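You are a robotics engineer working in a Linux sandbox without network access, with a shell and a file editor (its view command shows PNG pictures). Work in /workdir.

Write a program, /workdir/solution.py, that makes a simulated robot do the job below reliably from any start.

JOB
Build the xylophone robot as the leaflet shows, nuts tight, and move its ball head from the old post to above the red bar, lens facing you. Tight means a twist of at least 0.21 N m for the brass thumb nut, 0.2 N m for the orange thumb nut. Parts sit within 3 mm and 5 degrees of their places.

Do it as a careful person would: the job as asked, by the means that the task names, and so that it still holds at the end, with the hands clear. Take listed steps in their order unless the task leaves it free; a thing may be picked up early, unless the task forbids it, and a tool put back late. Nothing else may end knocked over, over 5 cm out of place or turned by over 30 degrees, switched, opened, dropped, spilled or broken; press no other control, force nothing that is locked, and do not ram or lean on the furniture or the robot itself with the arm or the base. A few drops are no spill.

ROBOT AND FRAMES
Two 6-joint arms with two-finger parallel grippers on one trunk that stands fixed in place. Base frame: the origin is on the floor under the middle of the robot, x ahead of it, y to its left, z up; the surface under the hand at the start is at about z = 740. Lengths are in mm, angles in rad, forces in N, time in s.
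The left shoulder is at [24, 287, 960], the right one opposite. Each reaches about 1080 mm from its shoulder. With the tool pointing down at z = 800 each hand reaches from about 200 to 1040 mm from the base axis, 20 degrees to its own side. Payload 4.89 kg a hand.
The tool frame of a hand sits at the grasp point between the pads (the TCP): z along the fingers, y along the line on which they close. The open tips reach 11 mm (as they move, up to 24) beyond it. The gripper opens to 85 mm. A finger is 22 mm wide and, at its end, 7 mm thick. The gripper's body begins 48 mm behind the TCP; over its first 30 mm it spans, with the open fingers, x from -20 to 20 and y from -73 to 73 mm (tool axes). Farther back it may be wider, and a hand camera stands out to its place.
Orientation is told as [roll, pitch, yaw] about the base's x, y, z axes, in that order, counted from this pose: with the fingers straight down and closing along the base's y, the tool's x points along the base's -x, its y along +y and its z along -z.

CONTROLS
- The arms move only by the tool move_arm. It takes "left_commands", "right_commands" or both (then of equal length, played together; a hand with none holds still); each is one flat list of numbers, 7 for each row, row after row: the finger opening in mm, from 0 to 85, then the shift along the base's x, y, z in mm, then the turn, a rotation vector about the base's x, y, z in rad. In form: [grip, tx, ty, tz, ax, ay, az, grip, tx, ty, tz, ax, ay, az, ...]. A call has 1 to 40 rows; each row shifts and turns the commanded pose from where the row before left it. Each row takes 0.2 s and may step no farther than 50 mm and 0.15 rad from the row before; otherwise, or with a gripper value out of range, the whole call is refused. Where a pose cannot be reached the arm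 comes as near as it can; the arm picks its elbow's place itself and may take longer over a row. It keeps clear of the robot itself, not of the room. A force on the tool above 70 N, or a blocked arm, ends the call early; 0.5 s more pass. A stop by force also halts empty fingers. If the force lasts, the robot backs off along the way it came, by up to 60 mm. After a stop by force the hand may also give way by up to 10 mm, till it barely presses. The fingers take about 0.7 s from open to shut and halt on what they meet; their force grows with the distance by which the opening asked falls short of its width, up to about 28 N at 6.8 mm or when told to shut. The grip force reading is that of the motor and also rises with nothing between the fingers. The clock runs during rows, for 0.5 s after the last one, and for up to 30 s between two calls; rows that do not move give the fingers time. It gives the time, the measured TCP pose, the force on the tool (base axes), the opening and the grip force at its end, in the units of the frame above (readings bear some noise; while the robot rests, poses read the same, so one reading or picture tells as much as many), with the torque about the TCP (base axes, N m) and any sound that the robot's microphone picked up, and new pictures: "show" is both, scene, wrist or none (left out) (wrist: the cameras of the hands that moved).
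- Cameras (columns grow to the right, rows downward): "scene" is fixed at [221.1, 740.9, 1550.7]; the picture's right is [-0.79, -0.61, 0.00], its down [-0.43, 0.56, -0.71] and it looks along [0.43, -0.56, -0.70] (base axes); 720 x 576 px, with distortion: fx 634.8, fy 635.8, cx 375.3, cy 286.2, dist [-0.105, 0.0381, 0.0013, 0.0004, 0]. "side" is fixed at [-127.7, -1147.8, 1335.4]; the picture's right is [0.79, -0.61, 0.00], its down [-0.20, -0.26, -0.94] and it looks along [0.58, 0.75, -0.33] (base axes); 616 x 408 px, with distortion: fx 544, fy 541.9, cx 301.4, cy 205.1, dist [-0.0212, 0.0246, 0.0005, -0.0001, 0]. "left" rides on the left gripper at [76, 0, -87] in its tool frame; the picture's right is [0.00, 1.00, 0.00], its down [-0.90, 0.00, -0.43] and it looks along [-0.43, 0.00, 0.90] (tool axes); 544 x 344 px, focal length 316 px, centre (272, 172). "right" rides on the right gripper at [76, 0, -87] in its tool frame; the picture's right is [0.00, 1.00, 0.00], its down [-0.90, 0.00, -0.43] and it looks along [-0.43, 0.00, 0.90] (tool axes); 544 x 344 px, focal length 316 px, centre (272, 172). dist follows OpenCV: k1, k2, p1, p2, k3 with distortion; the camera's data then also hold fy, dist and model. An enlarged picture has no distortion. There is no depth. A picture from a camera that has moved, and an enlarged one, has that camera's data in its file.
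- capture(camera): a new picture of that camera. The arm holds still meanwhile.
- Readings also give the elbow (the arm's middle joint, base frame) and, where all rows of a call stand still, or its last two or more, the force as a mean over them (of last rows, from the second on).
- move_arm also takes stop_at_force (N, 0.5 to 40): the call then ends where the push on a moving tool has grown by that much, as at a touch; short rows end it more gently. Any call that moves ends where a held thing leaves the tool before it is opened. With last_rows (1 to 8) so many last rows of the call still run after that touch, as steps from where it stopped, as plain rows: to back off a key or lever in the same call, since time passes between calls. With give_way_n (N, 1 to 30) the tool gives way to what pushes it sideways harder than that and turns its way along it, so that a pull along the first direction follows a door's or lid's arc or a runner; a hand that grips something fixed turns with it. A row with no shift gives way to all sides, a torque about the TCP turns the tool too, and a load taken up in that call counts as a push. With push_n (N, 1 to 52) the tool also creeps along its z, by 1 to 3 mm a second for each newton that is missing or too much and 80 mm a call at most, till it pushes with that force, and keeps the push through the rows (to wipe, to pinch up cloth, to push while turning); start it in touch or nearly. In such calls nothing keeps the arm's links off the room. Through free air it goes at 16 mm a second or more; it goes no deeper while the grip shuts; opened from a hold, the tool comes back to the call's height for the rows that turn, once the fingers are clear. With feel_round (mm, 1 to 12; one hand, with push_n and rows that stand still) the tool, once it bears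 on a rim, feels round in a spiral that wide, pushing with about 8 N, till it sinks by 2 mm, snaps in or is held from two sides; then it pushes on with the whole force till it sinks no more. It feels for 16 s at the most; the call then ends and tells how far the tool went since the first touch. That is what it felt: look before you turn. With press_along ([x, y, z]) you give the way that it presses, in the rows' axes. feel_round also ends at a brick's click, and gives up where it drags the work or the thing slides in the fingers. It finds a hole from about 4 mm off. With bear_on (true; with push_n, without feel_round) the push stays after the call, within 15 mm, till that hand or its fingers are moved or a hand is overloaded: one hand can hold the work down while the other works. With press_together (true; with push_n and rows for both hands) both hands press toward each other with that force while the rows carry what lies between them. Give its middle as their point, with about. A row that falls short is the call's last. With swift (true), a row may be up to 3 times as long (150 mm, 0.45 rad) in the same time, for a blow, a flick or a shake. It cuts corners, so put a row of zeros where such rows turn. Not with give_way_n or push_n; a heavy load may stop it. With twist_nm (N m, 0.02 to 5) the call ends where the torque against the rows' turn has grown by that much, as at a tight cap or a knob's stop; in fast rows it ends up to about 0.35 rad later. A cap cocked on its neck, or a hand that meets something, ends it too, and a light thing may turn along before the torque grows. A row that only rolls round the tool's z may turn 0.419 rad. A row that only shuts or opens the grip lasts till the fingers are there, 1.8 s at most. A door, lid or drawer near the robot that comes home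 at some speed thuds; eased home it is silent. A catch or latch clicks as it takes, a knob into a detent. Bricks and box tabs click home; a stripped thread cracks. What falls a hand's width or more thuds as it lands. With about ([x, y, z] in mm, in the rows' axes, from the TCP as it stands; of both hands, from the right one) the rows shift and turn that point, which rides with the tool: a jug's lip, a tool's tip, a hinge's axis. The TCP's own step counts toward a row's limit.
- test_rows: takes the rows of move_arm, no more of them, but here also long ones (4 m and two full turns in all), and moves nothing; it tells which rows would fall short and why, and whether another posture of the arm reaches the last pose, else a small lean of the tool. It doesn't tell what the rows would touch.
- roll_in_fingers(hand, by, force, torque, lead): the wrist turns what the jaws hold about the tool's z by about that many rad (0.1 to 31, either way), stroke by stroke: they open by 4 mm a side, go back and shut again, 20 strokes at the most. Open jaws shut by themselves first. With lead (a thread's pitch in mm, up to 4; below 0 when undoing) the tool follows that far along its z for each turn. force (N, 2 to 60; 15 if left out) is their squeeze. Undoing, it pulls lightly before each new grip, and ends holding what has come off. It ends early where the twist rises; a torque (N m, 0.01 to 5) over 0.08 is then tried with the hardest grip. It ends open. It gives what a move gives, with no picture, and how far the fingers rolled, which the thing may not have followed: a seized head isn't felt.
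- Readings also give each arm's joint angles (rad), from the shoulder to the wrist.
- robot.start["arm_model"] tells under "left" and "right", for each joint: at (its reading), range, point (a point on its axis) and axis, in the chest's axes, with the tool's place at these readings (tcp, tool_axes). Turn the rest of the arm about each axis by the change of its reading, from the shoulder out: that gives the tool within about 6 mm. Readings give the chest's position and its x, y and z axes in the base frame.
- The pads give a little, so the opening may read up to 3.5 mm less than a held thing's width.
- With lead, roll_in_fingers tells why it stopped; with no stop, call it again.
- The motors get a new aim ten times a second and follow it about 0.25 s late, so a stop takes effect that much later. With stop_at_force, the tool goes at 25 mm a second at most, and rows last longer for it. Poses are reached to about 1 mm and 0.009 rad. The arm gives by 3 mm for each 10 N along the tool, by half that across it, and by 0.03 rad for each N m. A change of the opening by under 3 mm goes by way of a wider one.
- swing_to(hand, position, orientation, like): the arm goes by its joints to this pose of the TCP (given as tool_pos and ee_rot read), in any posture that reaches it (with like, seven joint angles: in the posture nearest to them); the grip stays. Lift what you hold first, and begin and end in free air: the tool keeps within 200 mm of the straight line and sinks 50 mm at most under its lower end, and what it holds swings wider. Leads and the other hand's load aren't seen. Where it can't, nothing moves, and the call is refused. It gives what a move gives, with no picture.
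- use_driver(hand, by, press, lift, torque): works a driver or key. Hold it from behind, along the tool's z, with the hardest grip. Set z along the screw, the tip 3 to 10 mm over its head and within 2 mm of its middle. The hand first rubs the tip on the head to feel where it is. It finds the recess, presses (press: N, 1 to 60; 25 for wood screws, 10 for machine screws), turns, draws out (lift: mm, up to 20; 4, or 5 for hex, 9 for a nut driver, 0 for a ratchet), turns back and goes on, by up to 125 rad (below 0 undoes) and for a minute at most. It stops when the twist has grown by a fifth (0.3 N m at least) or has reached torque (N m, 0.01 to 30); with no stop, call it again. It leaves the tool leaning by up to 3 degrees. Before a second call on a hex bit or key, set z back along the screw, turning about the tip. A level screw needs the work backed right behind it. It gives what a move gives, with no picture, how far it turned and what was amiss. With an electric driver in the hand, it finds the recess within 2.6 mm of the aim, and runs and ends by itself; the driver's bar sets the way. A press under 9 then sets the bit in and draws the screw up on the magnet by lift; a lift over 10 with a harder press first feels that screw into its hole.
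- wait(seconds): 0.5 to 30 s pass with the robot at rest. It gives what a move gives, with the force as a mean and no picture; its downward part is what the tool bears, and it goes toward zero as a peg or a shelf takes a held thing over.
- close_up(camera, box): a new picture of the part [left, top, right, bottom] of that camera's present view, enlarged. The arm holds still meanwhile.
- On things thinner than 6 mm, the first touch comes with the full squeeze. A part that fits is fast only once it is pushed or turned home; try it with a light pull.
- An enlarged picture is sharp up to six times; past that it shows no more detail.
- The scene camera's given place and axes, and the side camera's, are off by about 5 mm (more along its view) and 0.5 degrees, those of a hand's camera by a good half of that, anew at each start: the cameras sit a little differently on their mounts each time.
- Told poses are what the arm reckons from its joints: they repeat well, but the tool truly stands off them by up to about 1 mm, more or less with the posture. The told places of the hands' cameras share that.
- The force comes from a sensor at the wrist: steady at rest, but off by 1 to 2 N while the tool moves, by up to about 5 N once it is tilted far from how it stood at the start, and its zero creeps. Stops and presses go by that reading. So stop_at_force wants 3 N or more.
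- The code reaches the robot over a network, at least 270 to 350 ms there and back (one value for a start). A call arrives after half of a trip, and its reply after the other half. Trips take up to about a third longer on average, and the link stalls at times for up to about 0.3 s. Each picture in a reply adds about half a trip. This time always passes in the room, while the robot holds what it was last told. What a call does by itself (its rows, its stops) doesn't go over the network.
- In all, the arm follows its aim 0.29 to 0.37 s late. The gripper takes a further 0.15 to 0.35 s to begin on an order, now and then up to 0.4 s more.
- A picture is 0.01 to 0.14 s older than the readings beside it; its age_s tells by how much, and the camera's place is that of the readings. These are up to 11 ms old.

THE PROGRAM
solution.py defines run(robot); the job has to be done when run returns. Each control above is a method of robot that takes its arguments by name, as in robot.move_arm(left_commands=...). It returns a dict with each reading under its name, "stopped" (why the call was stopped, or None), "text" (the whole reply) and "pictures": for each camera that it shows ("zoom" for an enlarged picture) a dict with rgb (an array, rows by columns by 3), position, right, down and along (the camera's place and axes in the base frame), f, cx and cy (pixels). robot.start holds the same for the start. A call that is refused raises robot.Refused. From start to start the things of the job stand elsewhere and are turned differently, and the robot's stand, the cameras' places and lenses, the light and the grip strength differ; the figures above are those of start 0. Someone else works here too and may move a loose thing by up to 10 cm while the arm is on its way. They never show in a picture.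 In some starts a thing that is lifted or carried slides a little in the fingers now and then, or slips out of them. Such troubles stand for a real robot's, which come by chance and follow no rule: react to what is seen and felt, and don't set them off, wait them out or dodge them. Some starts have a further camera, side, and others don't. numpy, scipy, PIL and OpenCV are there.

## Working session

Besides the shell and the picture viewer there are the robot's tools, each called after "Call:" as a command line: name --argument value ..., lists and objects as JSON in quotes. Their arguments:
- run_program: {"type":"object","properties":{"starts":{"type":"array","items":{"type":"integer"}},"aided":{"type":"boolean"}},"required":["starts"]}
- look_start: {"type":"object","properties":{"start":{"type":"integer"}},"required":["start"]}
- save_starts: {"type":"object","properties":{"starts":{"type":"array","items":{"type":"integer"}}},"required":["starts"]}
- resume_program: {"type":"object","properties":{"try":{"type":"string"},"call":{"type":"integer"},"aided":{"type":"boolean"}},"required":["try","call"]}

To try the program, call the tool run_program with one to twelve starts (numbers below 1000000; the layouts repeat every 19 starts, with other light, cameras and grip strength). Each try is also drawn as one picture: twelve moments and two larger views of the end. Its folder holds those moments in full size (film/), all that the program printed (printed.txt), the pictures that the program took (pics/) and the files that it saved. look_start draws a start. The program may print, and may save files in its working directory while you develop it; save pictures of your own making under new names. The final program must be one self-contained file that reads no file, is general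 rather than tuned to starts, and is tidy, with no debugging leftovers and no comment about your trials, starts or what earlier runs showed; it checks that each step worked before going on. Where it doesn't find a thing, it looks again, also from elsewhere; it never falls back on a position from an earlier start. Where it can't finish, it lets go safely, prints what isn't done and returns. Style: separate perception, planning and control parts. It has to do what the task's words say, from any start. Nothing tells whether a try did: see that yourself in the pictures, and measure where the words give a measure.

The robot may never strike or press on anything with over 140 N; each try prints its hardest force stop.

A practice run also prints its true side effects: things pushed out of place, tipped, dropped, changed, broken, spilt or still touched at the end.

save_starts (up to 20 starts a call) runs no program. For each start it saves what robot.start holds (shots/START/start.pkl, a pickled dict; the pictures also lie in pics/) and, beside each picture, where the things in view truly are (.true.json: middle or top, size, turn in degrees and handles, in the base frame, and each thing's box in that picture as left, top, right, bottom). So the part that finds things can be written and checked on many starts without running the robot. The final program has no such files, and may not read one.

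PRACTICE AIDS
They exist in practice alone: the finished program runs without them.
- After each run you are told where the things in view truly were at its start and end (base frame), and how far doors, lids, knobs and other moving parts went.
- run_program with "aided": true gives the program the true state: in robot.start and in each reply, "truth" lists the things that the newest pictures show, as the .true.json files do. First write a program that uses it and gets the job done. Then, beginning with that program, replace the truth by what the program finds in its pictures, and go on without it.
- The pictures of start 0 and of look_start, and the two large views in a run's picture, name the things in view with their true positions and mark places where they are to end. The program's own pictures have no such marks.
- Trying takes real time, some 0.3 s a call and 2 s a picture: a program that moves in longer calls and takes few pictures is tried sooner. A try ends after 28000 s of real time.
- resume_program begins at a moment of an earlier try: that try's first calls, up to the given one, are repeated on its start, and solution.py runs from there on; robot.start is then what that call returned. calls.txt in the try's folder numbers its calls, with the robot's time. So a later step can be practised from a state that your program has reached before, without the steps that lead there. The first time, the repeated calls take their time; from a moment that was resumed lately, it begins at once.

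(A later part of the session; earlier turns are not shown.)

View /tmp/ends.png

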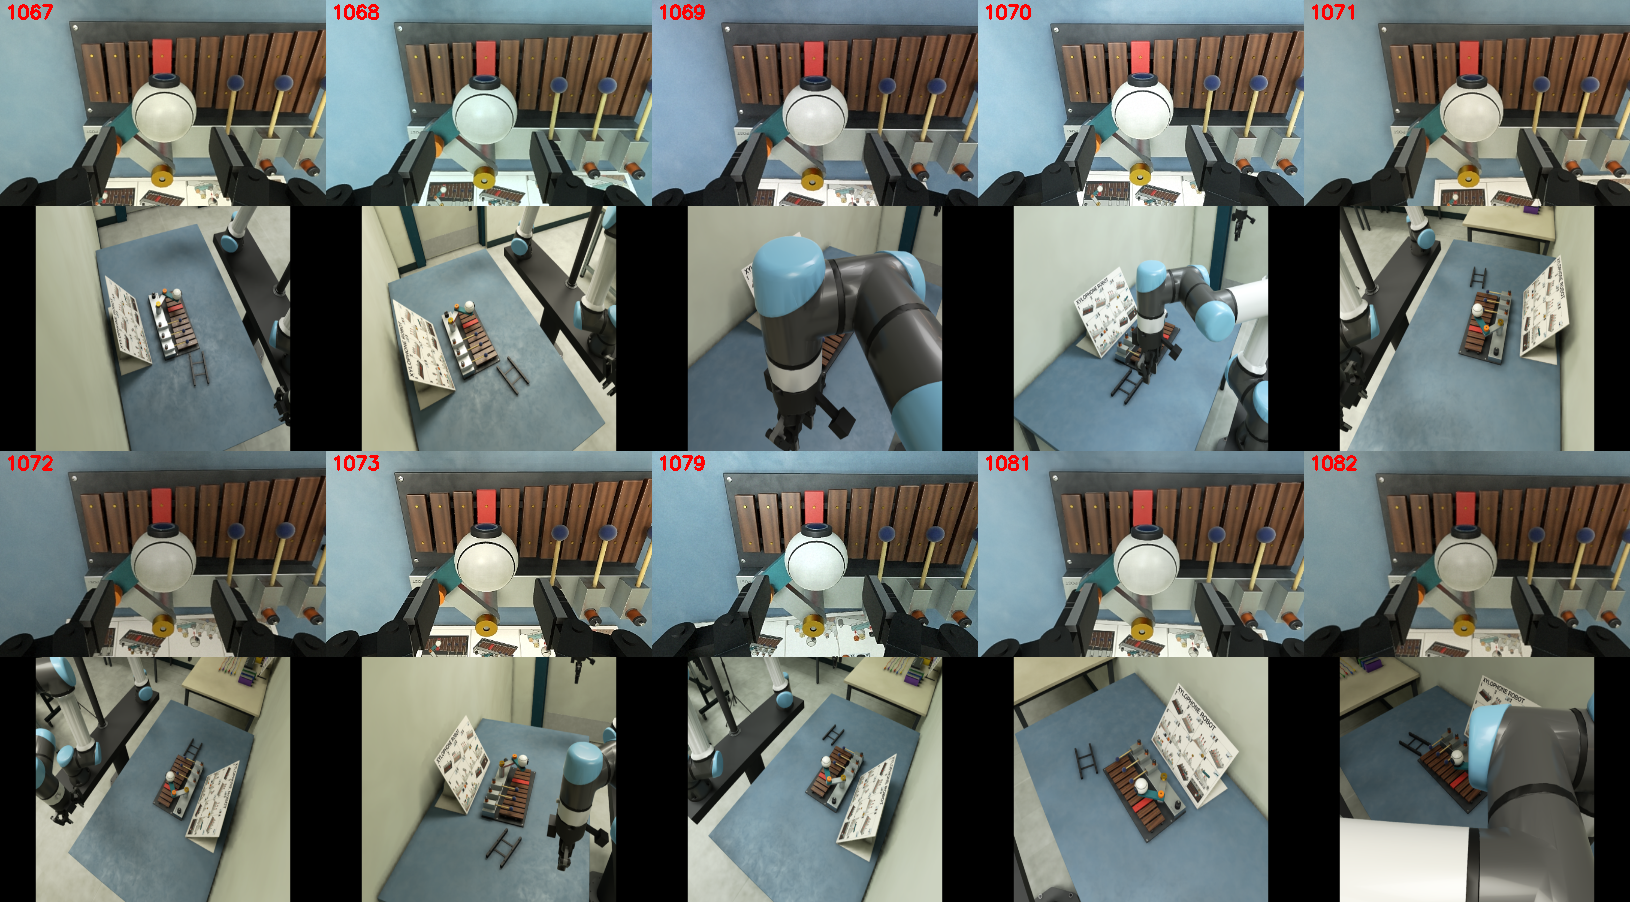

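View /tmp/collar.png

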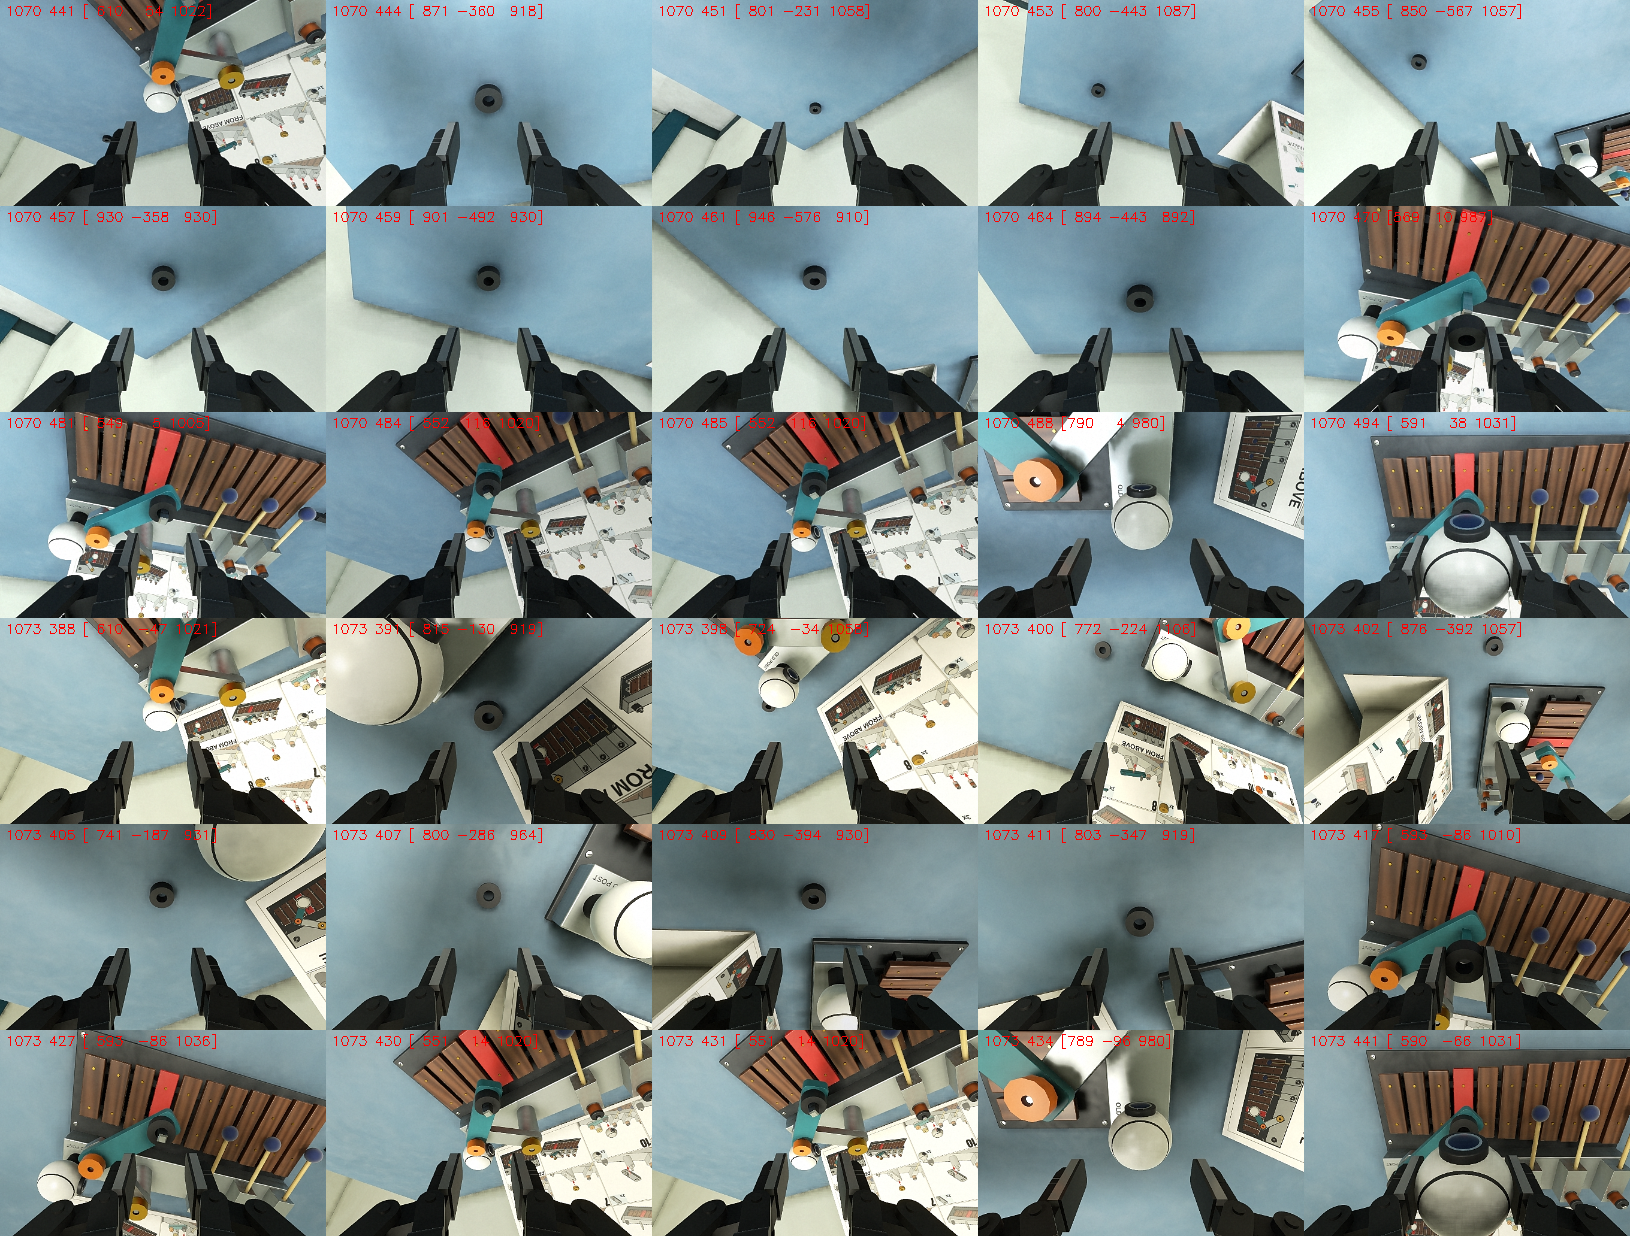

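Call:
run_program --starts '[1065,1062,1074,1075,1076,1077,1078,1080,1083,1084,1085,1100]'

```text
start 1065: the program ran to its end; ended at 1236 s after 410 calls; force stops 0; side effects: none; picture: runs/059_start1065/film.png
truly, at the start (base frame, mm): neck column middle [631.0, -362.0, 767.0], turned 71.0 degrees; lower neck link middle [967.0, -272.0, 758.0], turned -139.0 degrees; upper neck link middle [684.0, -516.0, 758.0], turned -156.0 degrees; head collar middle [773.0, -291.0, 746.0], turned 120.0 degrees; ball head middle [790.0, -171.0, 832.0], turned 180.0 degrees; striker carriage middle [977.0, 382.0, 755.0], turned 110.0 degrees; striker solenoid middle [543.0, 194.0, 760.0], turned 18.0 degrees; striker mallet middle [656.0, 297.0, 757.0], turned -99.0 degrees; striker carriage middle [868.0, 373.0, 755.0], turned -172.0 degrees; striker solenoid middle [498.0, 305.0, 760.0], turned 140.0 degrees; striker mallet middle [665.0, 358.0, 757.0], turned -99.0 degrees; striker carriage middle [835.0, 491.0, 755.0], turned 102.0 degrees; striker solenoid middle [793.0, 239.0, 760.0], turned 131.0 degrees; striker mallet middle [674.0, 420.0, 757.0], turned -99.0 degrees; brass thumb nut middle [710.0, -262.0, 747.0], turned -131.0 degrees; orange thumb nut middle [632.0, -309.0, 747.0], turned -69.0 degrees
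truly, at the end (base frame, mm): neck column middle [787.0, -66.0, 807.0], turned 83.0 degrees; lower neck link middle [756.0, -96.0, 853.0], turned -136.0 degrees; upper neck link middle [696.0, -95.0, 865.0], turned 134.0 degrees; head collar middle [667.0, -65.0, 865.0], turned 124.0 degrees; ball head middle [666.0, -65.0, 897.0], turned -90.0 degrees; striker carriage middle [789.0, 99.0, 795.0], turned -90.0 degrees; striker solenoid middle [806.0, 100.0, 815.0], turned 19.0 degrees; striker mallet middle [726.0, 99.0, 801.0], turned -90.0 degrees; striker carriage middle [789.0, 33.0, 795.0], turned -90.0 degrees; striker solenoid middle [806.0, 165.0, 815.0], turned 155.0 degrees; striker mallet middle [726.0, 165.0, 801.0], turned -91.0 degrees; striker carriage middle [789.0, 165.0, 795.0], turned -90.0 degrees; striker solenoid middle [805.0, 33.0, 815.0], turned -153.0 degrees; striker mallet middle [726.0, 33.0, 801.0], turned -90.0 degrees; brass thumb nut middle [786.0, -66.0, 854.0], turned -174.0 degrees; orange thumb nut middle [726.0, -126.0, 866.0], turned -37.0 degrees
the carriage slipped out of the fingers
the xylophone robot is built

start 1062: the program ran to its end; ended at 1192 s after 374 calls; force stops 0; side effects: none; picture: runs/059_start1062/film.png
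truly, at the start (base frame, mm): neck column middle [861.0, -312.0, 767.0], turned -8.0 degrees; lower neck link middle [754.0, -255.0, 758.0], turned 111.0 degrees; upper neck link middle [977.0, -252.0, 758.0], turned -12.0 degrees; head collar middle [856.0, -250.0, 746.0], turned 80.0 degrees; ball head middle [840.0, -121.0, 832.0], turned 180.0 degrees; striker carriage middle [897.0, 298.0, 755.0], turned -102.0 degrees; striker solenoid middle [972.0, 287.0, 760.0], turned 66.0 degrees; striker mallet middle [576.0, 283.0, 757.0], turned -104.0 degrees; striker carriage middle [752.0, 509.0, 755.0], turned -95.0 degrees; striker solenoid middle [775.0, 351.0, 760.0], turned -57.0 degrees; striker mallet middle [591.0, 344.0, 757.0], turned -104.0 degrees; striker carriage middle [1040.0, 362.0, 755.0], turned 159.0 degrees; striker solenoid middle [886.0, 180.0, 760.0], turned -83.0 degrees; striker mallet middle [606.0, 404.0, 757.0], turned -104.0 degrees; brass thumb nut middle [949.0, -386.0, 747.0], turned -83.0 degrees; orange thumb nut middle [857.0, -385.0, 747.0], turned -97.0 degrees
truly, at the end (base frame, mm): neck column middle [835.0, -17.0, 807.0], turned 6.0 degrees; lower neck link middle [806.0, -46.0, 853.0], turned -136.0 degrees; upper neck link middle [746.0, -45.0, 865.0], turned 134.0 degrees; head collar middle [716.0, -15.0, 865.0], turned 66.0 degrees; ball head middle [716.0, -15.0, 897.0], turned -90.0 degrees; striker carriage middle [839.0, 149.0, 795.0], turned -90.0 degrees; striker solenoid middle [855.0, 149.0, 815.0], turned 61.0 degrees; striker mallet middle [776.0, 83.0, 801.0], turned -91.0 degrees; striker carriage middle [839.0, 83.0, 795.0], turned -90.0 degrees; striker solenoid middle [856.0, 83.0, 815.0],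 turned -146.0 degrees; striker mallet middle [776.0, 214.0, 801.0], turned -90.0 degrees; striker carriage middle [839.0, 214.0, 795.0], turned -90.0 degrees; striker solenoid middle [856.0, 214.0, 815.0], turned -84.0 degrees; striker mallet middle [776.0, 149.0, 801.0], turned -91.0 degrees; brass thumb nut middle [836.0, -16.0, 854.0], turned -143.0 degrees; orange thumb nut middle [775.0, -76.0, 866.0], turned -81.0 degrees
the xylophone robot is built

start 1074: the program ran to its end; ended at 1092 s after 381 calls; force stops 0; side effects: none; picture: runs/059_start1074/film.png
truly, at the start (base frame, mm): neck column middle [806.0, -320.0, 767.0], turned -150.0 degrees; lower neck link middle [495.0, -188.0, 758.0], turned -75.0 degrees; upper neck link middle [732.0, -211.0, 758.0], turned -140.0 degrees; head collar middle [697.0, -375.0, 746.0], turned 59.0 degrees; ball head middle [740.0, -121.0, 832.0], turned 180.0 degrees; striker carriage middle [790.0, 325.0, 755.0], turned 62.0 degrees; striker solenoid middle [509.0, 215.0, 760.0], turned -83.0 degrees; striker mallet middle [597.0, 332.0, 757.0], turned -110.0 degrees; striker carriage middle [700.0, 532.0, 755.0], turned -56.0 degrees; striker solenoid middle [943.0, 300.0, 760.0], turned -165.0 degrees; striker mallet middle [619.0, 390.0, 757.0], turned -110.0 degrees; striker carriage middle [397.0, 475.0, 755.0], turned -41.0 degrees; striker solenoid middle [826.0, 381.0, 760.0], turned -18.0 degrees; striker mallet middle [640.0, 448.0, 757.0], turned -110.0 degrees; brass thumb nut middle [616.0, -473.0, 747.0], turned 115.0 degrees; orange thumb nut middle [633.0, -222.0, 747.0], turned 57.0 degrees
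truly, at the end (base frame, mm): neck column middle [736.0, -16.0, 807.0], turned -135.0 degrees; lower neck link middle [706.0, -46.0, 853.0], turned -136.0 degrees; upper neck link middle [646.0, -45.0, 865.0], turned 134.0 degrees; head collar middle [617.0, -15.0, 865.0], turned 30.0 degrees; ball head middle [615.0, -15.0, 897.0], turned -90.0 degrees; striker carriage middle [739.0, 149.0, 795.0], turned -90.0 degrees; striker solenoid middle [756.0, 83.0, 815.0], turned -84.0 degrees; striker mallet middle [676.0, 84.0, 801.0], turned -91.0 degrees; striker carriage middle [739.0, 83.0, 795.0], turned -90.0 degrees; striker solenoid middle [756.0, 215.0, 815.0], turned -153.0 degrees; striker mallet middle [676.0, 149.0, 801.0], turned -90.0 degrees; striker carriage middle [739.0, 215.0, 795.0], turned -90.0 degrees; striker solenoid middle [755.0, 149.0, 815.0], turned -18.0 degrees; striker mallet middle [676.0, 215.0, 801.0], turned -91.0 degrees; brass thumb nut middle [736.0, -16.0, 854.0], turned 51.0 degrees; orange thumb nut middle [676.0, -76.0, 866.0], turned 66.0 degrees
the xylophone robot is built

start 1075: the program ran to its end; ended at 1087 s after 375 calls; force stops 0; side effects: none; picture: runs/059_start1075/film.png
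truly, at the start (base frame, mm): neck column middle [815.0, -142.0, 767.0], turned 77.0 degrees; lower neck link middle [801.0, -561.0, 758.0], turned -54.0 degrees; upper neck link middle [709.0, -422.0, 758.0], turned -48.0 degrees; head collar middle [839.0, -276.0, 746.0], turned -168.0 degrees; ball head middle [740.0, -221.0, 832.0], turned 180.0 degrees; striker carriage middle [791.0, 426.0, 755.0], turned -150.0 degrees; striker solenoid middle [805.0, 94.0, 760.0], turned -178.0 degrees; striker mallet middle [654.0, 217.0, 757.0], turned -91.0 degrees; striker carriage middle [784.0, 181.0, 755.0], turned 0.0 degrees; striker solenoid middle [725.0, 397.0, 760.0], turned 20.0 degrees; striker mallet middle [655.0, 279.0, 757.0], turned -91.0 degrees; striker carriage middle [584.0, 417.0, 755.0], turned 168.0 degrees; striker solenoid middle [523.0, 286.0, 760.0], turned 101.0 degrees; striker mallet middle [656.0, 341.0, 757.0], turned -91.0 degrees; brass thumb nut middle [738.0, -312.0, 747.0], turned 109.0 degrees; orange thumb nut middle [617.0, -554.0, 747.0], turned 59.0 degrees
truly, at the end (base frame, mm): neck column middle [736.0, -116.0, 807.0], turned 92.0 degrees; lower neck link middle [706.0, -146.0, 853.0], turned -136.0 degrees; upper neck link middle [646.0, -145.0, 865.0], turned 134.0 degrees; head collar middle [616.0, -114.0, 865.0], turned -151.0 degrees; ball head middle [615.0, -115.0, 897.0], turned -90.0 degrees; striker carriage middle [739.0, 49.0, 795.0], turned -90.0 degrees; striker solenoid middle [755.0, -17.0, 815.0], turned 177.0 degrees; striker mallet middle [676.0, -16.0, 801.0], turned -91.0 degrees; striker carriage middle [739.0, 114.0, 795.0], turned -90.0 degrees; striker solenoid middle [755.0, 49.0, 815.0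], turned 20.0 degrees; striker mallet middle [676.0, 114.0, 801.0], turned -91.0 degrees; striker carriage middle [739.0, -17.0, 795.0], turned -90.0 degrees; striker solenoid middle [756.0, 115.0, 815.0], turned 102.0 degrees; striker mallet middle [676.0, 49.0, 801.0], turned -90.0 degrees; brass thumb nut middle [736.0, -116.0, 854.0], turned 53.0 degrees; orange thumb nut middle [676.0, -176.0, 866.0], turned 76.0 degrees
the xylophone robot is built

start 1076: the program ran to its end; ended at 1074 s after 342 calls; force stops 0; side effects: none; picture: runs/059_start1076/film.png
truly, at the start (base frame, mm): neck column middle [791.0, -295.0, 767.0], turned 150.0 degrees; lower neck link middle [680.0, -334.0, 758.0], turned -171.0 degrees; upper neck link middle [526.0, -311.0, 758.0], turned -46.0 degrees; head collar middle [629.0, -414.0, 746.0], turned 60.0 degrees; ball head middle [740.0, -221.0, 832.0], turned 180.0 degrees; striker carriage middle [716.0, 488.0, 755.0], turned -15.0 degrees; striker solenoid middle [870.0, 393.0, 760.0], turned -170.0 degrees; striker mallet middle [521.0, 213.0, 757.0], turned -88.0 degrees; striker carriage middle [717.0, 261.0, 755.0], turned 47.0 degrees; striker solenoid middle [816.0, 379.0, 760.0], turned 58.0 degrees; striker mallet middle [519.0, 275.0, 757.0], turned -88.0 degrees; striker carriage middle [584.0, 476.0, 755.0], turned 3.0 degrees; striker solenoid middle [435.0, 55.0, 760.0], turned -13.0 degrees; striker mallet middle [517.0, 337.0, 757.0], turned -88.0 degrees; brass thumb nut middle [883.0, -348.0, 747.0], turned -147.0 degrees; orange thumb nut middle [801.0, -547.0, 747.0], turned 123.0 degrees
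truly, at the end (base frame, mm): neck column middle [735.0, -116.0, 807.0], turned 173.0 degrees; lower neck link middle [706.0, -146.0, 853.0], turned -136.0 degrees; upper neck link middle [646.0, -145.0, 865.0], turned 134.0 degrees; head collar middle [616.0, -115.0, 865.0], turned 135.0 degrees; ball head middle [615.0, -115.0, 897.0], turned -90.0 degrees; striker carriage middle [739.0, 49.0, 795.0], turned -90.0 degrees; striker solenoid middle [756.0, 116.0, 815.0], turned -168.0 degrees; striker mallet middle [676.0, -17.0, 801.0], turned -91.0 degrees; striker carriage middle [739.0, 115.0, 795.0], turned -90.0 degrees; striker solenoid middle [755.0, 50.0, 815.0], turned 59.0 degrees; striker mallet middle [676.0, 50.0, 801.0], turned -91.0 degrees; striker carriage middle [739.0, -17.0, 795.0], turned -89.0 degrees; striker solenoid middle [755.0, -17.0, 815.0], turned -27.0 degrees; striker mallet middle [676.0, 115.0, 801.0], turned -91.0 degrees; brass thumb nut middle [736.0, -116.0, 854.0], turned 155.0 degrees; orange thumb nut middle [675.0, -176.0, 866.0], turned 137.0 degrees
the xylophone robot is built

start 1077: the program ran to its end; ended at 1135 s after 381 calls; force stops 0; side effects: none; picture: runs/059_start1077/film.png
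truly, at the start (base frame, mm): neck column middle [586.0, -244.0, 767.0], turned -117.0 degrees; lower neck link middle [510.0, -255.0, 758.0], turned -110.0 degrees; upper neck link middle [715.0, -362.0, 758.0], turned -24.0 degrees; head collar middle [727.0, -463.0, 746.0], turned -48.0 degrees; ball head middle [740.0, -121.0, 832.0], turned 180.0 degrees; striker carriage middle [982.0, 433.0, 755.0], turned -153.0 degrees; striker solenoid middle [732.0, 386.0, 760.0], turned -125.0 degrees; striker mallet middle [602.0, 326.0, 757.0], turned -92.0 degrees; striker carriage middle [366.0, 213.0, 755.0], turned 75.0 degrees; striker solenoid middle [481.0, 271.0, 760.0], turned 151.0 degrees; striker mallet middle [604.0, 387.0, 757.0], turned -92.0 degrees; striker carriage middle [737.0, 442.0, 755.0], turned 62.0 degrees; striker solenoid middle [657.0, 584.0, 760.0], turned 29.0 degrees; striker mallet middle [607.0, 449.0, 757.0], turned -92.0 degrees; brass thumb nut middle [765.0, -211.0, 747.0], turned 45.0 degrees; orange thumb nut middle [884.0, -215.0, 747.0], turned 71.0 degrees
truly, at the end (base frame, mm): neck column middle [737.0, -16.0, 807.0], turned -142.0 degrees; lower neck link middle [706.0, -46.0, 853.0], turned -136.0 degrees; upper neck link middle [646.0, -46.0, 865.0], turned 134.0 degrees; head collar middle [617.0, -15.0, 865.0], turned -61.0 degrees; ball head middle [615.0, -15.0, 897.0], turned -90.0 degrees; striker carriage middle [739.0, 215.0, 795.0], turned -89.0 degrees; striker solenoid middle [756.0, 83.0, 815.0], turned -149.0 degrees; striker mallet middle [676.0, 83.0, 801.0], turned -90.0 degrees; striker carriage middle [739.0, 148.0, 795.0], turned -90.0 degrees; striker solenoid middle [755.0, 215.0, 815.0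], turned 165.0 degrees; striker mallet middle [676.0, 214.0, 801.0], turned -90.0 degrees; striker carriage middle [739.0, 83.0, 795.0], turned -90.0 degrees; striker solenoid middle [756.0, 148.0, 815.0], turned 30.0 degrees; striker mallet middle [676.0, 148.0, 801.0], turned -91.0 degrees; brass thumb nut middle [736.0, -16.0, 854.0], turned -30.0 degrees; orange thumb nut middle [676.0, -76.0, 866.0], turned -84.0 degrees
the column is not as it was seen
the column is not as it was seen
the column slipped out of the fingers
the xylophone robot is built

start 1078: the program ran to its end; ended at 1134 s after 361 calls; force stops 0; side effects: none; picture: runs/059_start1078/film.png
truly, at the start (base frame, mm): neck column middle [666.0, -235.0, 767.0], turned 163.0 degrees; lower neck link middle [543.0, -200.0, 758.0], turned 5.0 degrees; upper neck link middle [862.0, -363.0, 758.0], turned 94.0 degrees; head collar middle [791.0, -92.0, 746.0], turned 111.0 degrees; ball head middle [740.0, -121.0, 832.0], turned 180.0 degrees; striker carriage middle [796.0, 21.0, 755.0], turned -168.0 degrees; striker solenoid middle [769.0, 461.0, 760.0], turned 107.0 degrees; striker mallet middle [633.0, 298.0, 757.0], turned -79.0 degrees; striker carriage middle [611.0, 501.0, 755.0], turned -82.0 degrees; striker solenoid middle [463.0, 294.0, 760.0], turned -104.0 degrees; striker mallet middle [622.0, 359.0, 757.0], turned -79.0 degrees; striker carriage middle [750.0, 324.0, 755.0], turned 167.0 degrees; striker solenoid middle [798.0, 292.0, 760.0], turned 26.0 degrees; striker mallet middle [610.0, 419.0, 757.0], turned -79.0 degrees; brass thumb nut middle [724.0, -172.0, 747.0], turned 4.0 degrees; orange thumb nut middle [449.0, -26.0, 747.0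], turned -129.0 degrees
truly, at the end (base frame, mm): neck column middle [736.0, -16.0, 807.0], turned 172.0 degrees; lower neck link middle [706.0, -46.0, 853.0], turned -136.0 degrees; upper neck link middle [646.0, -45.0, 865.0], turned 134.0 degrees; head collar middle [616.0, -15.0, 865.0], turned 127.0 degrees; ball head middle [615.0, -14.0, 897.0], turned -90.0 degrees; striker carriage middle [739.0, 214.0, 795.0], turned -90.0 degrees; striker solenoid middle [756.0, 149.0, 815.0], turned 108.0 degrees; striker mallet middle [676.0, 83.0, 801.0], turned -91.0 degrees; striker carriage middle [739.0, 82.0, 795.0], turned -90.0 degrees; striker solenoid middle [756.0, 214.0, 815.0], turned -101.0 degrees; striker mallet middle [675.0, 214.0, 801.0], turned -91.0 degrees; striker carriage middle [739.0, 149.0, 795.0], turned -90.0 degrees; striker solenoid middle [756.0, 82.0, 815.0], turned -73.0 degrees; striker mallet middle [676.0, 149.0, 801.0], turned -91.0 degrees; brass thumb nut middle [736.0, -16.0, 854.0], turned 82.0 degrees; orange thumb nut middle [676.0, -76.0, 866.0], turned -101.0 degrees
the xylophone robot is built

start 1080: the program ran to its end; ended at 1094 s after 352 calls; force stops 0; side effects: none; picture: runs/059_start1080/film.png
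truly, at the start (base frame, mm): neck column middle [966.0, -305.0, 767.0], turned 17.0 degrees; lower neck link middle [721.0, -219.0, 758.0], turned 20.0 degrees; upper neck link middle [525.0, -129.0, 758.0], turned -101.0 degrees; head collar middle [578.0, -353.0, 746.0], turned -136.0 degrees; ball head middle [740.0, -121.0, 832.0], turned 180.0 degrees; striker carriage middle [796.0, 393.0, 755.0], turned -119.0 degrees; striker solenoid middle [533.0, 83.0, 760.0], turned -61.0 degrees; striker mallet middle [636.0, 312.0, 757.0], turned -71.0 degrees; striker carriage middle [430.0, 406.0, 755.0], turned 64.0 degrees; striker solenoid middle [710.0, 557.0, 760.0], turned -6.0 degrees; striker mallet middle [616.0, 371.0, 757.0], turned -71.0 degrees; striker carriage middle [607.0, 517.0, 755.0], turned -48.0 degrees; striker solenoid middle [798.0, 107.0, 760.0], turned -38.0 degrees; striker mallet middle [596.0, 429.0, 757.0], turned -71.0 degrees; brass thumb nut middle [780.0, -326.0, 747.0], turned 94.0 degrees; orange thumb nut middle [406.0, -225.0, 747.0], turned 94.0 degrees
truly, at the end (base frame, mm): neck column middle [736.0, -16.0, 807.0], turned 31.0 degrees; lower neck link middle [706.0, -46.0, 853.0], turned -135.0 degrees; upper neck link middle [646.0, -45.0, 865.0], turned 134.0 degrees; head collar middle [616.0, -15.0, 865.0], turned -120.0 degrees; ball head middle [615.0, -15.0, 897.0], turned -90.0 degrees; striker carriage middle [739.0, 149.0, 795.0], turned -90.0 degrees; striker solenoid middle [756.0, 149.0, 815.0], turned -62.0 degrees; striker mallet middle [676.0, 82.0, 801.0], turned -90.0 degrees; striker carriage middle [739.0, 215.0, 795.0], turned -90.0 degrees; striker solenoid middle [755.0, 215.0, 815.0],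 turned 6.0 degrees; striker mallet middle [676.0, 214.0, 801.0], turned -90.0 degrees; striker carriage middle [739.0, 83.0, 795.0], turned -90.0 degrees; striker solenoid middle [755.0, 83.0, 815.0], turned -53.0 degrees; striker mallet middle [676.0, 150.0, 801.0], turned -91.0 degrees; brass thumb nut middle [736.0, -16.0, 854.0], turned 36.0 degrees; orange thumb nut middle [676.0, -76.0, 866.0], turned 51.0 degrees
the xylophone robot is built

start 1083: the program ran to its end; ended at 1209 s after 381 calls; force stops 0; side effects: none; picture: runs/059_start1083/film.png
truly, at the start (base frame, mm): neck column middle [796.0, -100.0, 767.0], turned 95.0 degrees; lower neck link middle [724.0, -340.0, 758.0], turned -100.0 degrees; upper neck link middle [468.0, -219.0, 758.0], turned 35.0 degrees; head collar middle [854.0, -477.0, 746.0], turned -106.0 degrees; ball head middle [740.0, -221.0, 832.0], turned 180.0 degrees; striker carriage middle [885.0, 444.0, 755.0], turned 137.0 degrees; striker solenoid middle [791.0, 102.0, 760.0], turned 140.0 degrees; striker mallet middle [647.0, 214.0, 757.0], turned -92.0 degrees; striker carriage middle [367.0, 315.0, 755.0], turned 115.0 degrees; striker solenoid middle [760.0, 174.0, 760.0], turned -57.0 degrees; striker mallet middle [649.0, 276.0, 757.0], turned -92.0 degrees; striker carriage middle [678.0, 402.0, 755.0], turned -73.0 degrees; striker solenoid middle [749.0, 269.0, 760.0], turned 153.0 degrees; striker mallet middle [652.0, 338.0, 757.0], turned -92.0 degrees; brass thumb nut middle [627.0, -420.0, 747.0], turned -157.0 degrees; orange thumb nut middle [699.0, -509.0, 747.0], turned -49.0 degrees
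truly, at the end (base frame, mm): neck column middle [736.0, -116.0, 807.0], turned 110.0 degrees; lower neck link middle [706.0, -146.0, 853.0], turned -136.0 degrees; upper neck link middle [646.0, -145.0, 865.0], turned 133.0 degrees; head collar middle [617.0, -114.0, 865.0], turned -122.0 degrees; ball head middle [615.0, -114.0, 897.0], turned -90.0 degrees; striker carriage middle [739.0, 49.0, 795.0], turned -90.0 degrees; striker solenoid middle [756.0, 114.0, 815.0], turned 120.0 degrees; striker mallet middle [676.0, -17.0, 801.0], turned -91.0 degrees; striker carriage middle [739.0, 115.0, 795.0], turned -90.0 degrees; striker solenoid middle [755.0, -17.0, 815.0], turned -2.0 degrees; striker mallet middle [676.0, 115.0, 801.0], turned -90.0 degrees; striker carriage middle [739.0, -17.0, 795.0], turned -90.0 degrees; striker solenoid middle [755.0, 49.0, 815.0], turned 151.0 degrees; striker mallet middle [676.0, 49.0, 801.0], turned -91.0 degrees; brass thumb nut middle [736.0, -116.0, 854.0], turned 162.0 degrees; orange thumb nut middle [675.0, -175.0, 866.0], turned -34.0 degrees
the carriage is not as it was seen
the xylophone robot is built

start 1084: the program ran to its end; ended at 1138 s after 375 calls; force stops 0; side effects: none; picture: runs/059_start1084/film.png
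truly, at the start (base frame, mm): neck column middle [631.0, -362.0, 767.0], turned 71.0 degrees; lower neck link middle [967.0, -272.0, 758.0], turned -139.0 degrees; upper neck link middle [684.0, -516.0, 758.0], turned -156.0 degrees; head collar middle [773.0, -291.0, 746.0], turned 120.0 degrees; ball head middle [790.0, -171.0, 832.0], turned 180.0 degrees; striker carriage middle [977.0, 382.0, 755.0], turned 110.0 degrees; striker solenoid middle [543.0, 194.0, 760.0], turned 18.0 degrees; striker mallet middle [656.0, 297.0, 757.0], turned -99.0 degrees; striker carriage middle [868.0, 373.0, 755.0], turned -172.0 degrees; striker solenoid middle [498.0, 305.0, 760.0], turned 140.0 degrees; striker mallet middle [665.0, 358.0, 757.0], turned -99.0 degrees; striker carriage middle [835.0, 491.0, 755.0], turned 102.0 degrees; striker solenoid middle [793.0, 239.0, 760.0], turned 131.0 degrees; striker mallet middle [674.0, 420.0, 757.0], turned -99.0 degrees; brass thumb nut middle [710.0, -262.0, 747.0], turned -131.0 degrees; orange thumb nut middle [632.0, -309.0, 747.0], turned -69.0 degrees
truly, at the end (base frame, mm): neck column middle [786.0, -66.0, 807.0], turned 83.0 degrees; lower neck link middle [756.0, -96.0, 853.0], turned -136.0 degrees; upper neck link middle [696.0, -95.0, 865.0], turned 133.0 degrees; head collar middle [667.0, -64.0, 865.0], turned 50.0 degrees; ball head middle [665.0, -64.0, 897.0], turned -90.0 degrees; striker carriage middle [789.0, 165.0, 795.0], turned -89.0 degrees; striker solenoid middle [806.0, 98.0, 815.0], turned 20.0 degrees; striker mallet middle [726.0, 33.0, 801.0], turned -90.0 degrees; striker carriage middle [789.0, 33.0, 795.0], turned -90.0 degrees; striker solenoid middle [805.0, 164.0, 815.0],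 turned 155.0 degrees; striker mallet middle [726.0, 98.0, 801.0], turned -91.0 degrees; striker carriage middle [789.0, 98.0, 795.0], turned -90.0 degrees; striker solenoid middle [805.0, 34.0, 815.0], turned 81.0 degrees; striker mallet middle [726.0, 164.0, 801.0], turned -90.0 degrees; brass thumb nut middle [786.0, -66.0, 854.0], turned -174.0 degrees; orange thumb nut middle [725.0, -125.0, 866.0], turned -42.0 degrees
the collar slipped out of the fingers
the xylophone robot is built

start 1085: the program ran to its end; ended at 1300 s after 403 calls; force stops 0; side effects: none; picture: runs/059_start1085/film.png
truly, at the start (base frame, mm): neck column middle [519.0, -222.0, 767.0], turned 153.0 degrees; lower neck link middle [482.0, 126.0, 758.0], turned 116.0 degrees; upper neck link middle [728.0, -389.0, 758.0], turned -159.0 degrees; head collar middle [925.0, -316.0, 746.0], turned 100.0 degrees; ball head middle [740.0, -71.0, 832.0], turned 180.0 degrees; striker carriage middle [867.0, 565.0, 755.0], turned 21.0 degrees; striker solenoid middle [681.0, 488.0, 760.0], turned -55.0 degrees; striker mallet middle [550.0, 373.0, 757.0], turned -109.0 degrees; striker carriage middle [744.0, 534.0, 755.0], turned -99.0 degrees; striker solenoid middle [803.0, 103.0, 760.0], turned 82.0 degrees; striker mallet middle [569.0, 431.0, 757.0], turned -109.0 degrees; striker carriage middle [452.0, 489.0, 755.0], turned 85.0 degrees; striker solenoid middle [779.0, 410.0, 760.0], turned 50.0 degrees; striker mallet middle [589.0, 490.0, 757.0], turned -109.0 degrees; brass thumb nut middle [751.0, -164.0, 747.0], turned 48.0 degrees; orange thumb nut middle [475.0, 0.0, 747.0], turned -177.0 degrees
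truly, at the end (base frame, mm): neck column middle [735.0, 34.0, 807.0], turned 173.0 degrees; lower neck link middle [706.0, 4.0, 853.0], turned -136.0 degrees; upper neck link middle [646.0, 5.0, 865.0], turned 134.0 degrees; head collar middle [617.0, 35.0, 865.0], turned 116.0 degrees; ball head middle [615.0, 35.0, 897.0], turned -89.0 degrees; striker carriage middle [739.0, 199.0, 795.0], turned -90.0 degrees; striker solenoid middle [755.0, 266.0, 815.0], turned -60.0 degrees; striker mallet middle [676.0, 265.0, 801.0], turned -90.0 degrees; striker carriage middle [739.0, 133.0, 795.0], turned -90.0 degrees; striker solenoid middle [756.0, 200.0, 815.0], turned 95.0 degrees; striker mallet middle [676.0, 133.0, 801.0], turned -90.0 degrees; striker carriage middle [739.0, 265.0, 795.0], turned -90.0 degrees; striker solenoid middle [755.0, 134.0, 815.0], turned 35.0 degrees; striker mallet middle [676.0, 200.0, 801.0], turned -90.0 degrees; brass thumb nut middle [736.0, 34.0, 854.0], turned 60.0 degrees; orange thumb nut middle [675.0, -26.0, 866.0], turned 137.0 degrees
the carriage slipped out of the fingers
the lower link is not as it was seen
the xylophone robot is built

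start 1100: the program ran to its end; ended at 1573 s after 477 calls; force stops 0; side effects: none; picture: runs/059_start1100/film.png
truly, at the start (base frame, mm): neck column middle [861.0, -312.0, 767.0], turned -8.0 degrees; lower neck link middle [754.0, -255.0, 758.0], turned 111.0 degrees; upper neck link middle [977.0, -252.0, 758.0], turned -12.0 degrees; head collar middle [856.0, -250.0, 746.0], turned 80.0 degrees; ball head middle [840.0, -121.0, 832.0], turned 180.0 degrees; striker carriage middle [897.0, 298.0, 755.0], turned -102.0 degrees; striker solenoid middle [972.0, 287.0, 760.0], turned 66.0 degrees; striker mallet middle [576.0, 283.0, 757.0], turned -104.0 degrees; striker carriage middle [752.0, 509.0, 755.0], turned -95.0 degrees; striker solenoid middle [775.0, 351.0, 760.0], turned -57.0 degrees; striker mallet middle [591.0, 344.0, 757.0], turned -104.0 degrees; striker carriage middle [1040.0, 362.0, 755.0], turned 159.0 degrees; striker solenoid middle [886.0, 180.0, 760.0], turned -83.0 degrees; striker mallet middle [606.0, 404.0, 757.0], turned -104.0 degrees; brass thumb nut middle [949.0, -386.0, 747.0], turned -83.0 degrees; orange thumb nut middle [857.0, -385.0, 747.0], turned -97.0 degrees
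truly, at the end (base frame, mm): neck column middle [836.0, -17.0, 807.0], turned 7.0 degrees; lower neck link middle [806.0, -46.0, 853.0], turned -136.0 degrees; upper neck link middle [746.0, -46.0, 865.0], turned 134.0 degrees; head collar middle [716.0, -15.0, 865.0], turned 66.0 degrees; ball head middle [715.0, -15.0, 897.0], turned -90.0 degrees; striker carriage middle [839.0, 149.0, 795.0], turned -90.0 degrees; striker solenoid middle [855.0, 149.0, 815.0], turned 53.0 degrees; striker mallet middle [776.0, 83.0, 801.0], turned -91.0 degrees; striker carriage middle [839.0, 83.0, 795.0], turned -90.0 degrees; striker solenoid middle [856.0, 83.0, 815.0], turned -68.0 degrees; striker mallet middle [776.0, 215.0, 801.0], turned -91.0 degrees; striker carriage middle [839.0, 215.0, 795.0], turned -89.0 degrees; striker solenoid middle [855.0, 216.0, 815.0], turned -85.0 degrees; striker mallet middle [776.0, 149.0, 801.0], turned -90.0 degrees; brass thumb nut middle [836.0, -16.0, 854.0], turned -143.0 degrees; orange thumb nut middle [776.0, -76.0, 866.0], turned -82.0 degrees
the carriage 3 is not seen in its place
the carriage is not as it was seen
the carriage is not as it was seen
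the carriage slipped out of the fingers
the xylophone robot is built
```

```bash
cd /workdir; md5sum solution.py; grep -n -i "open(\|pickle\|truth\|/workdir\|todo\|debug\|trial\|start [0-9]\|imwrite\|sleep" solution.py; grep -n "print(" solution.py; grep -n "#" solution.py | grep -v "=====" | sed 's/.*# /# /' | cut -c1-110; python3 - <<'EOF'
import glob, cv2, numpy as np
ims=[]
for d in sorted(glob.glob('/workdir/runs/059_*')):
    fs=sorted(glob.glob(d+'/pics/*_right.png')+glob.glob(d+'/pics/*_left.png'))
    im=cv2.resize(cv2.imread(fs[-1]),(326,206)); cv2.putText(im,d[-4:],(5,18),0,.6,(0,0,255),2); ims.append(im)
cv2.imwrite('/tmp/ends2.png',np.vstack([np.hstack(ims[i:i+4]) for i in (0,4,8)]))
EOF
grep -c slipped runs/05[89]*/printed.txt | grep -v ":0"
```

```text
5d0de0b17547c80d85865bcafd437cfb  solution.py
2089:                print(setback)
2101:                    print(trouble)
2111:        print(trouble)
2114:    print("not done: " + ", ".join(undone) if undone else "the xylophone robot is built")
# Geometry
# whether its height and lean are in doubt
# whether it has been seen closely from several sides
# whether a hand has set it down on the open table
# the shift that frees it from where it is
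# the pitch of a thread that it may be caught on
# Catalogue: the gripper, the kit, and where the leaflet puts each part
# from a link's hole to its stud or peg
# The logarithms of red / green, blue / green and green, each less the table's: middle, spread.
# A place to hold a part by: a point between the pads, the line they close on, and its drawback.
# A nip that is not firm serves only to move the part to an open place.
# The directions of a part that may be up when it lies on the table, the proper one first.
# The colours that a part may show between two heights.
# count: how many the kit has; repeats: how often it looks the same in a turn about z (0: round);
# dip: how far the fingertips should reach below a nip; slide: how much farther than other parts
# it can slide down between the pads and still be held
# The leaflet shows the orange nut and the collar in one step. The nut comes first here, as the
# upper link hangs askew until it is clamped.
# Perception: pictures, and how shapes are fitted to them
# edge directions told apart
# rows, columns and headings of edges to overlook
# Perception: finding the parts
# slack of a thing whose height and lean are known
# Planning
# poses that the arm has fallen short of
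# where a part was last known to be that has gone missing
# how far back from its grasp the hand stops to look
# Control
# N; a part slides in the fingers when it is pushed much harder
# mm that the arm gives along the tool for each N
# N m that a nut has to take
# N m of a last short turn, for a margin; a weak grip may slip before that
# the bench frame, as this arm finds it in the robot's frame
# how the camera truly sits, from where it is told to
# from the tool's reading to where the camera's data put it
# the commanded pose, in the robot's frame
# the held Body, with its pose in the tool's frame
# the opening at which it was gripped
# poses that it has fallen short of
# A level push that misses its hole would tip the carriage over, so the hole is felt for.
# The job
# distance, yaw and pitch
runs/058_start1070/printed.txt:3
runs/058_start1071/printed.txt:2
runs/059_start1065/printed.txt:1
runs/059_start1077/printed.txt:1
runs/059_start1084/printed.txt:1
runs/059_start1085/printed.txt:1
runs/059_start1100/printed.txt:1
```

View /tmp/ends2.png

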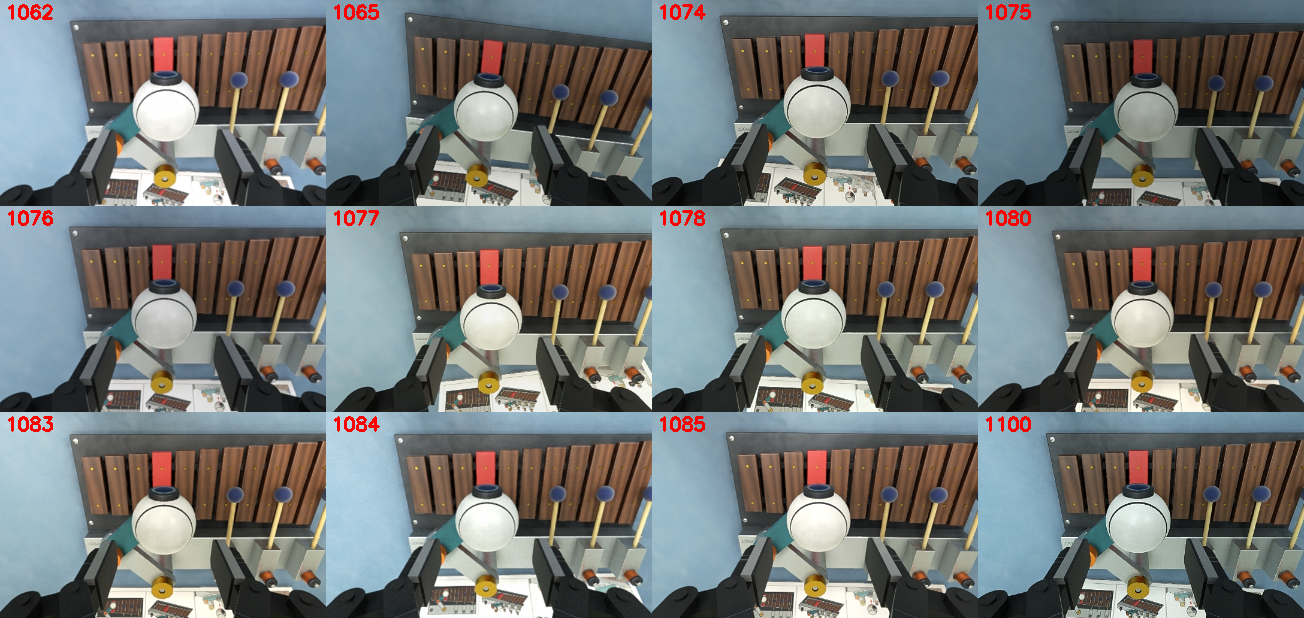

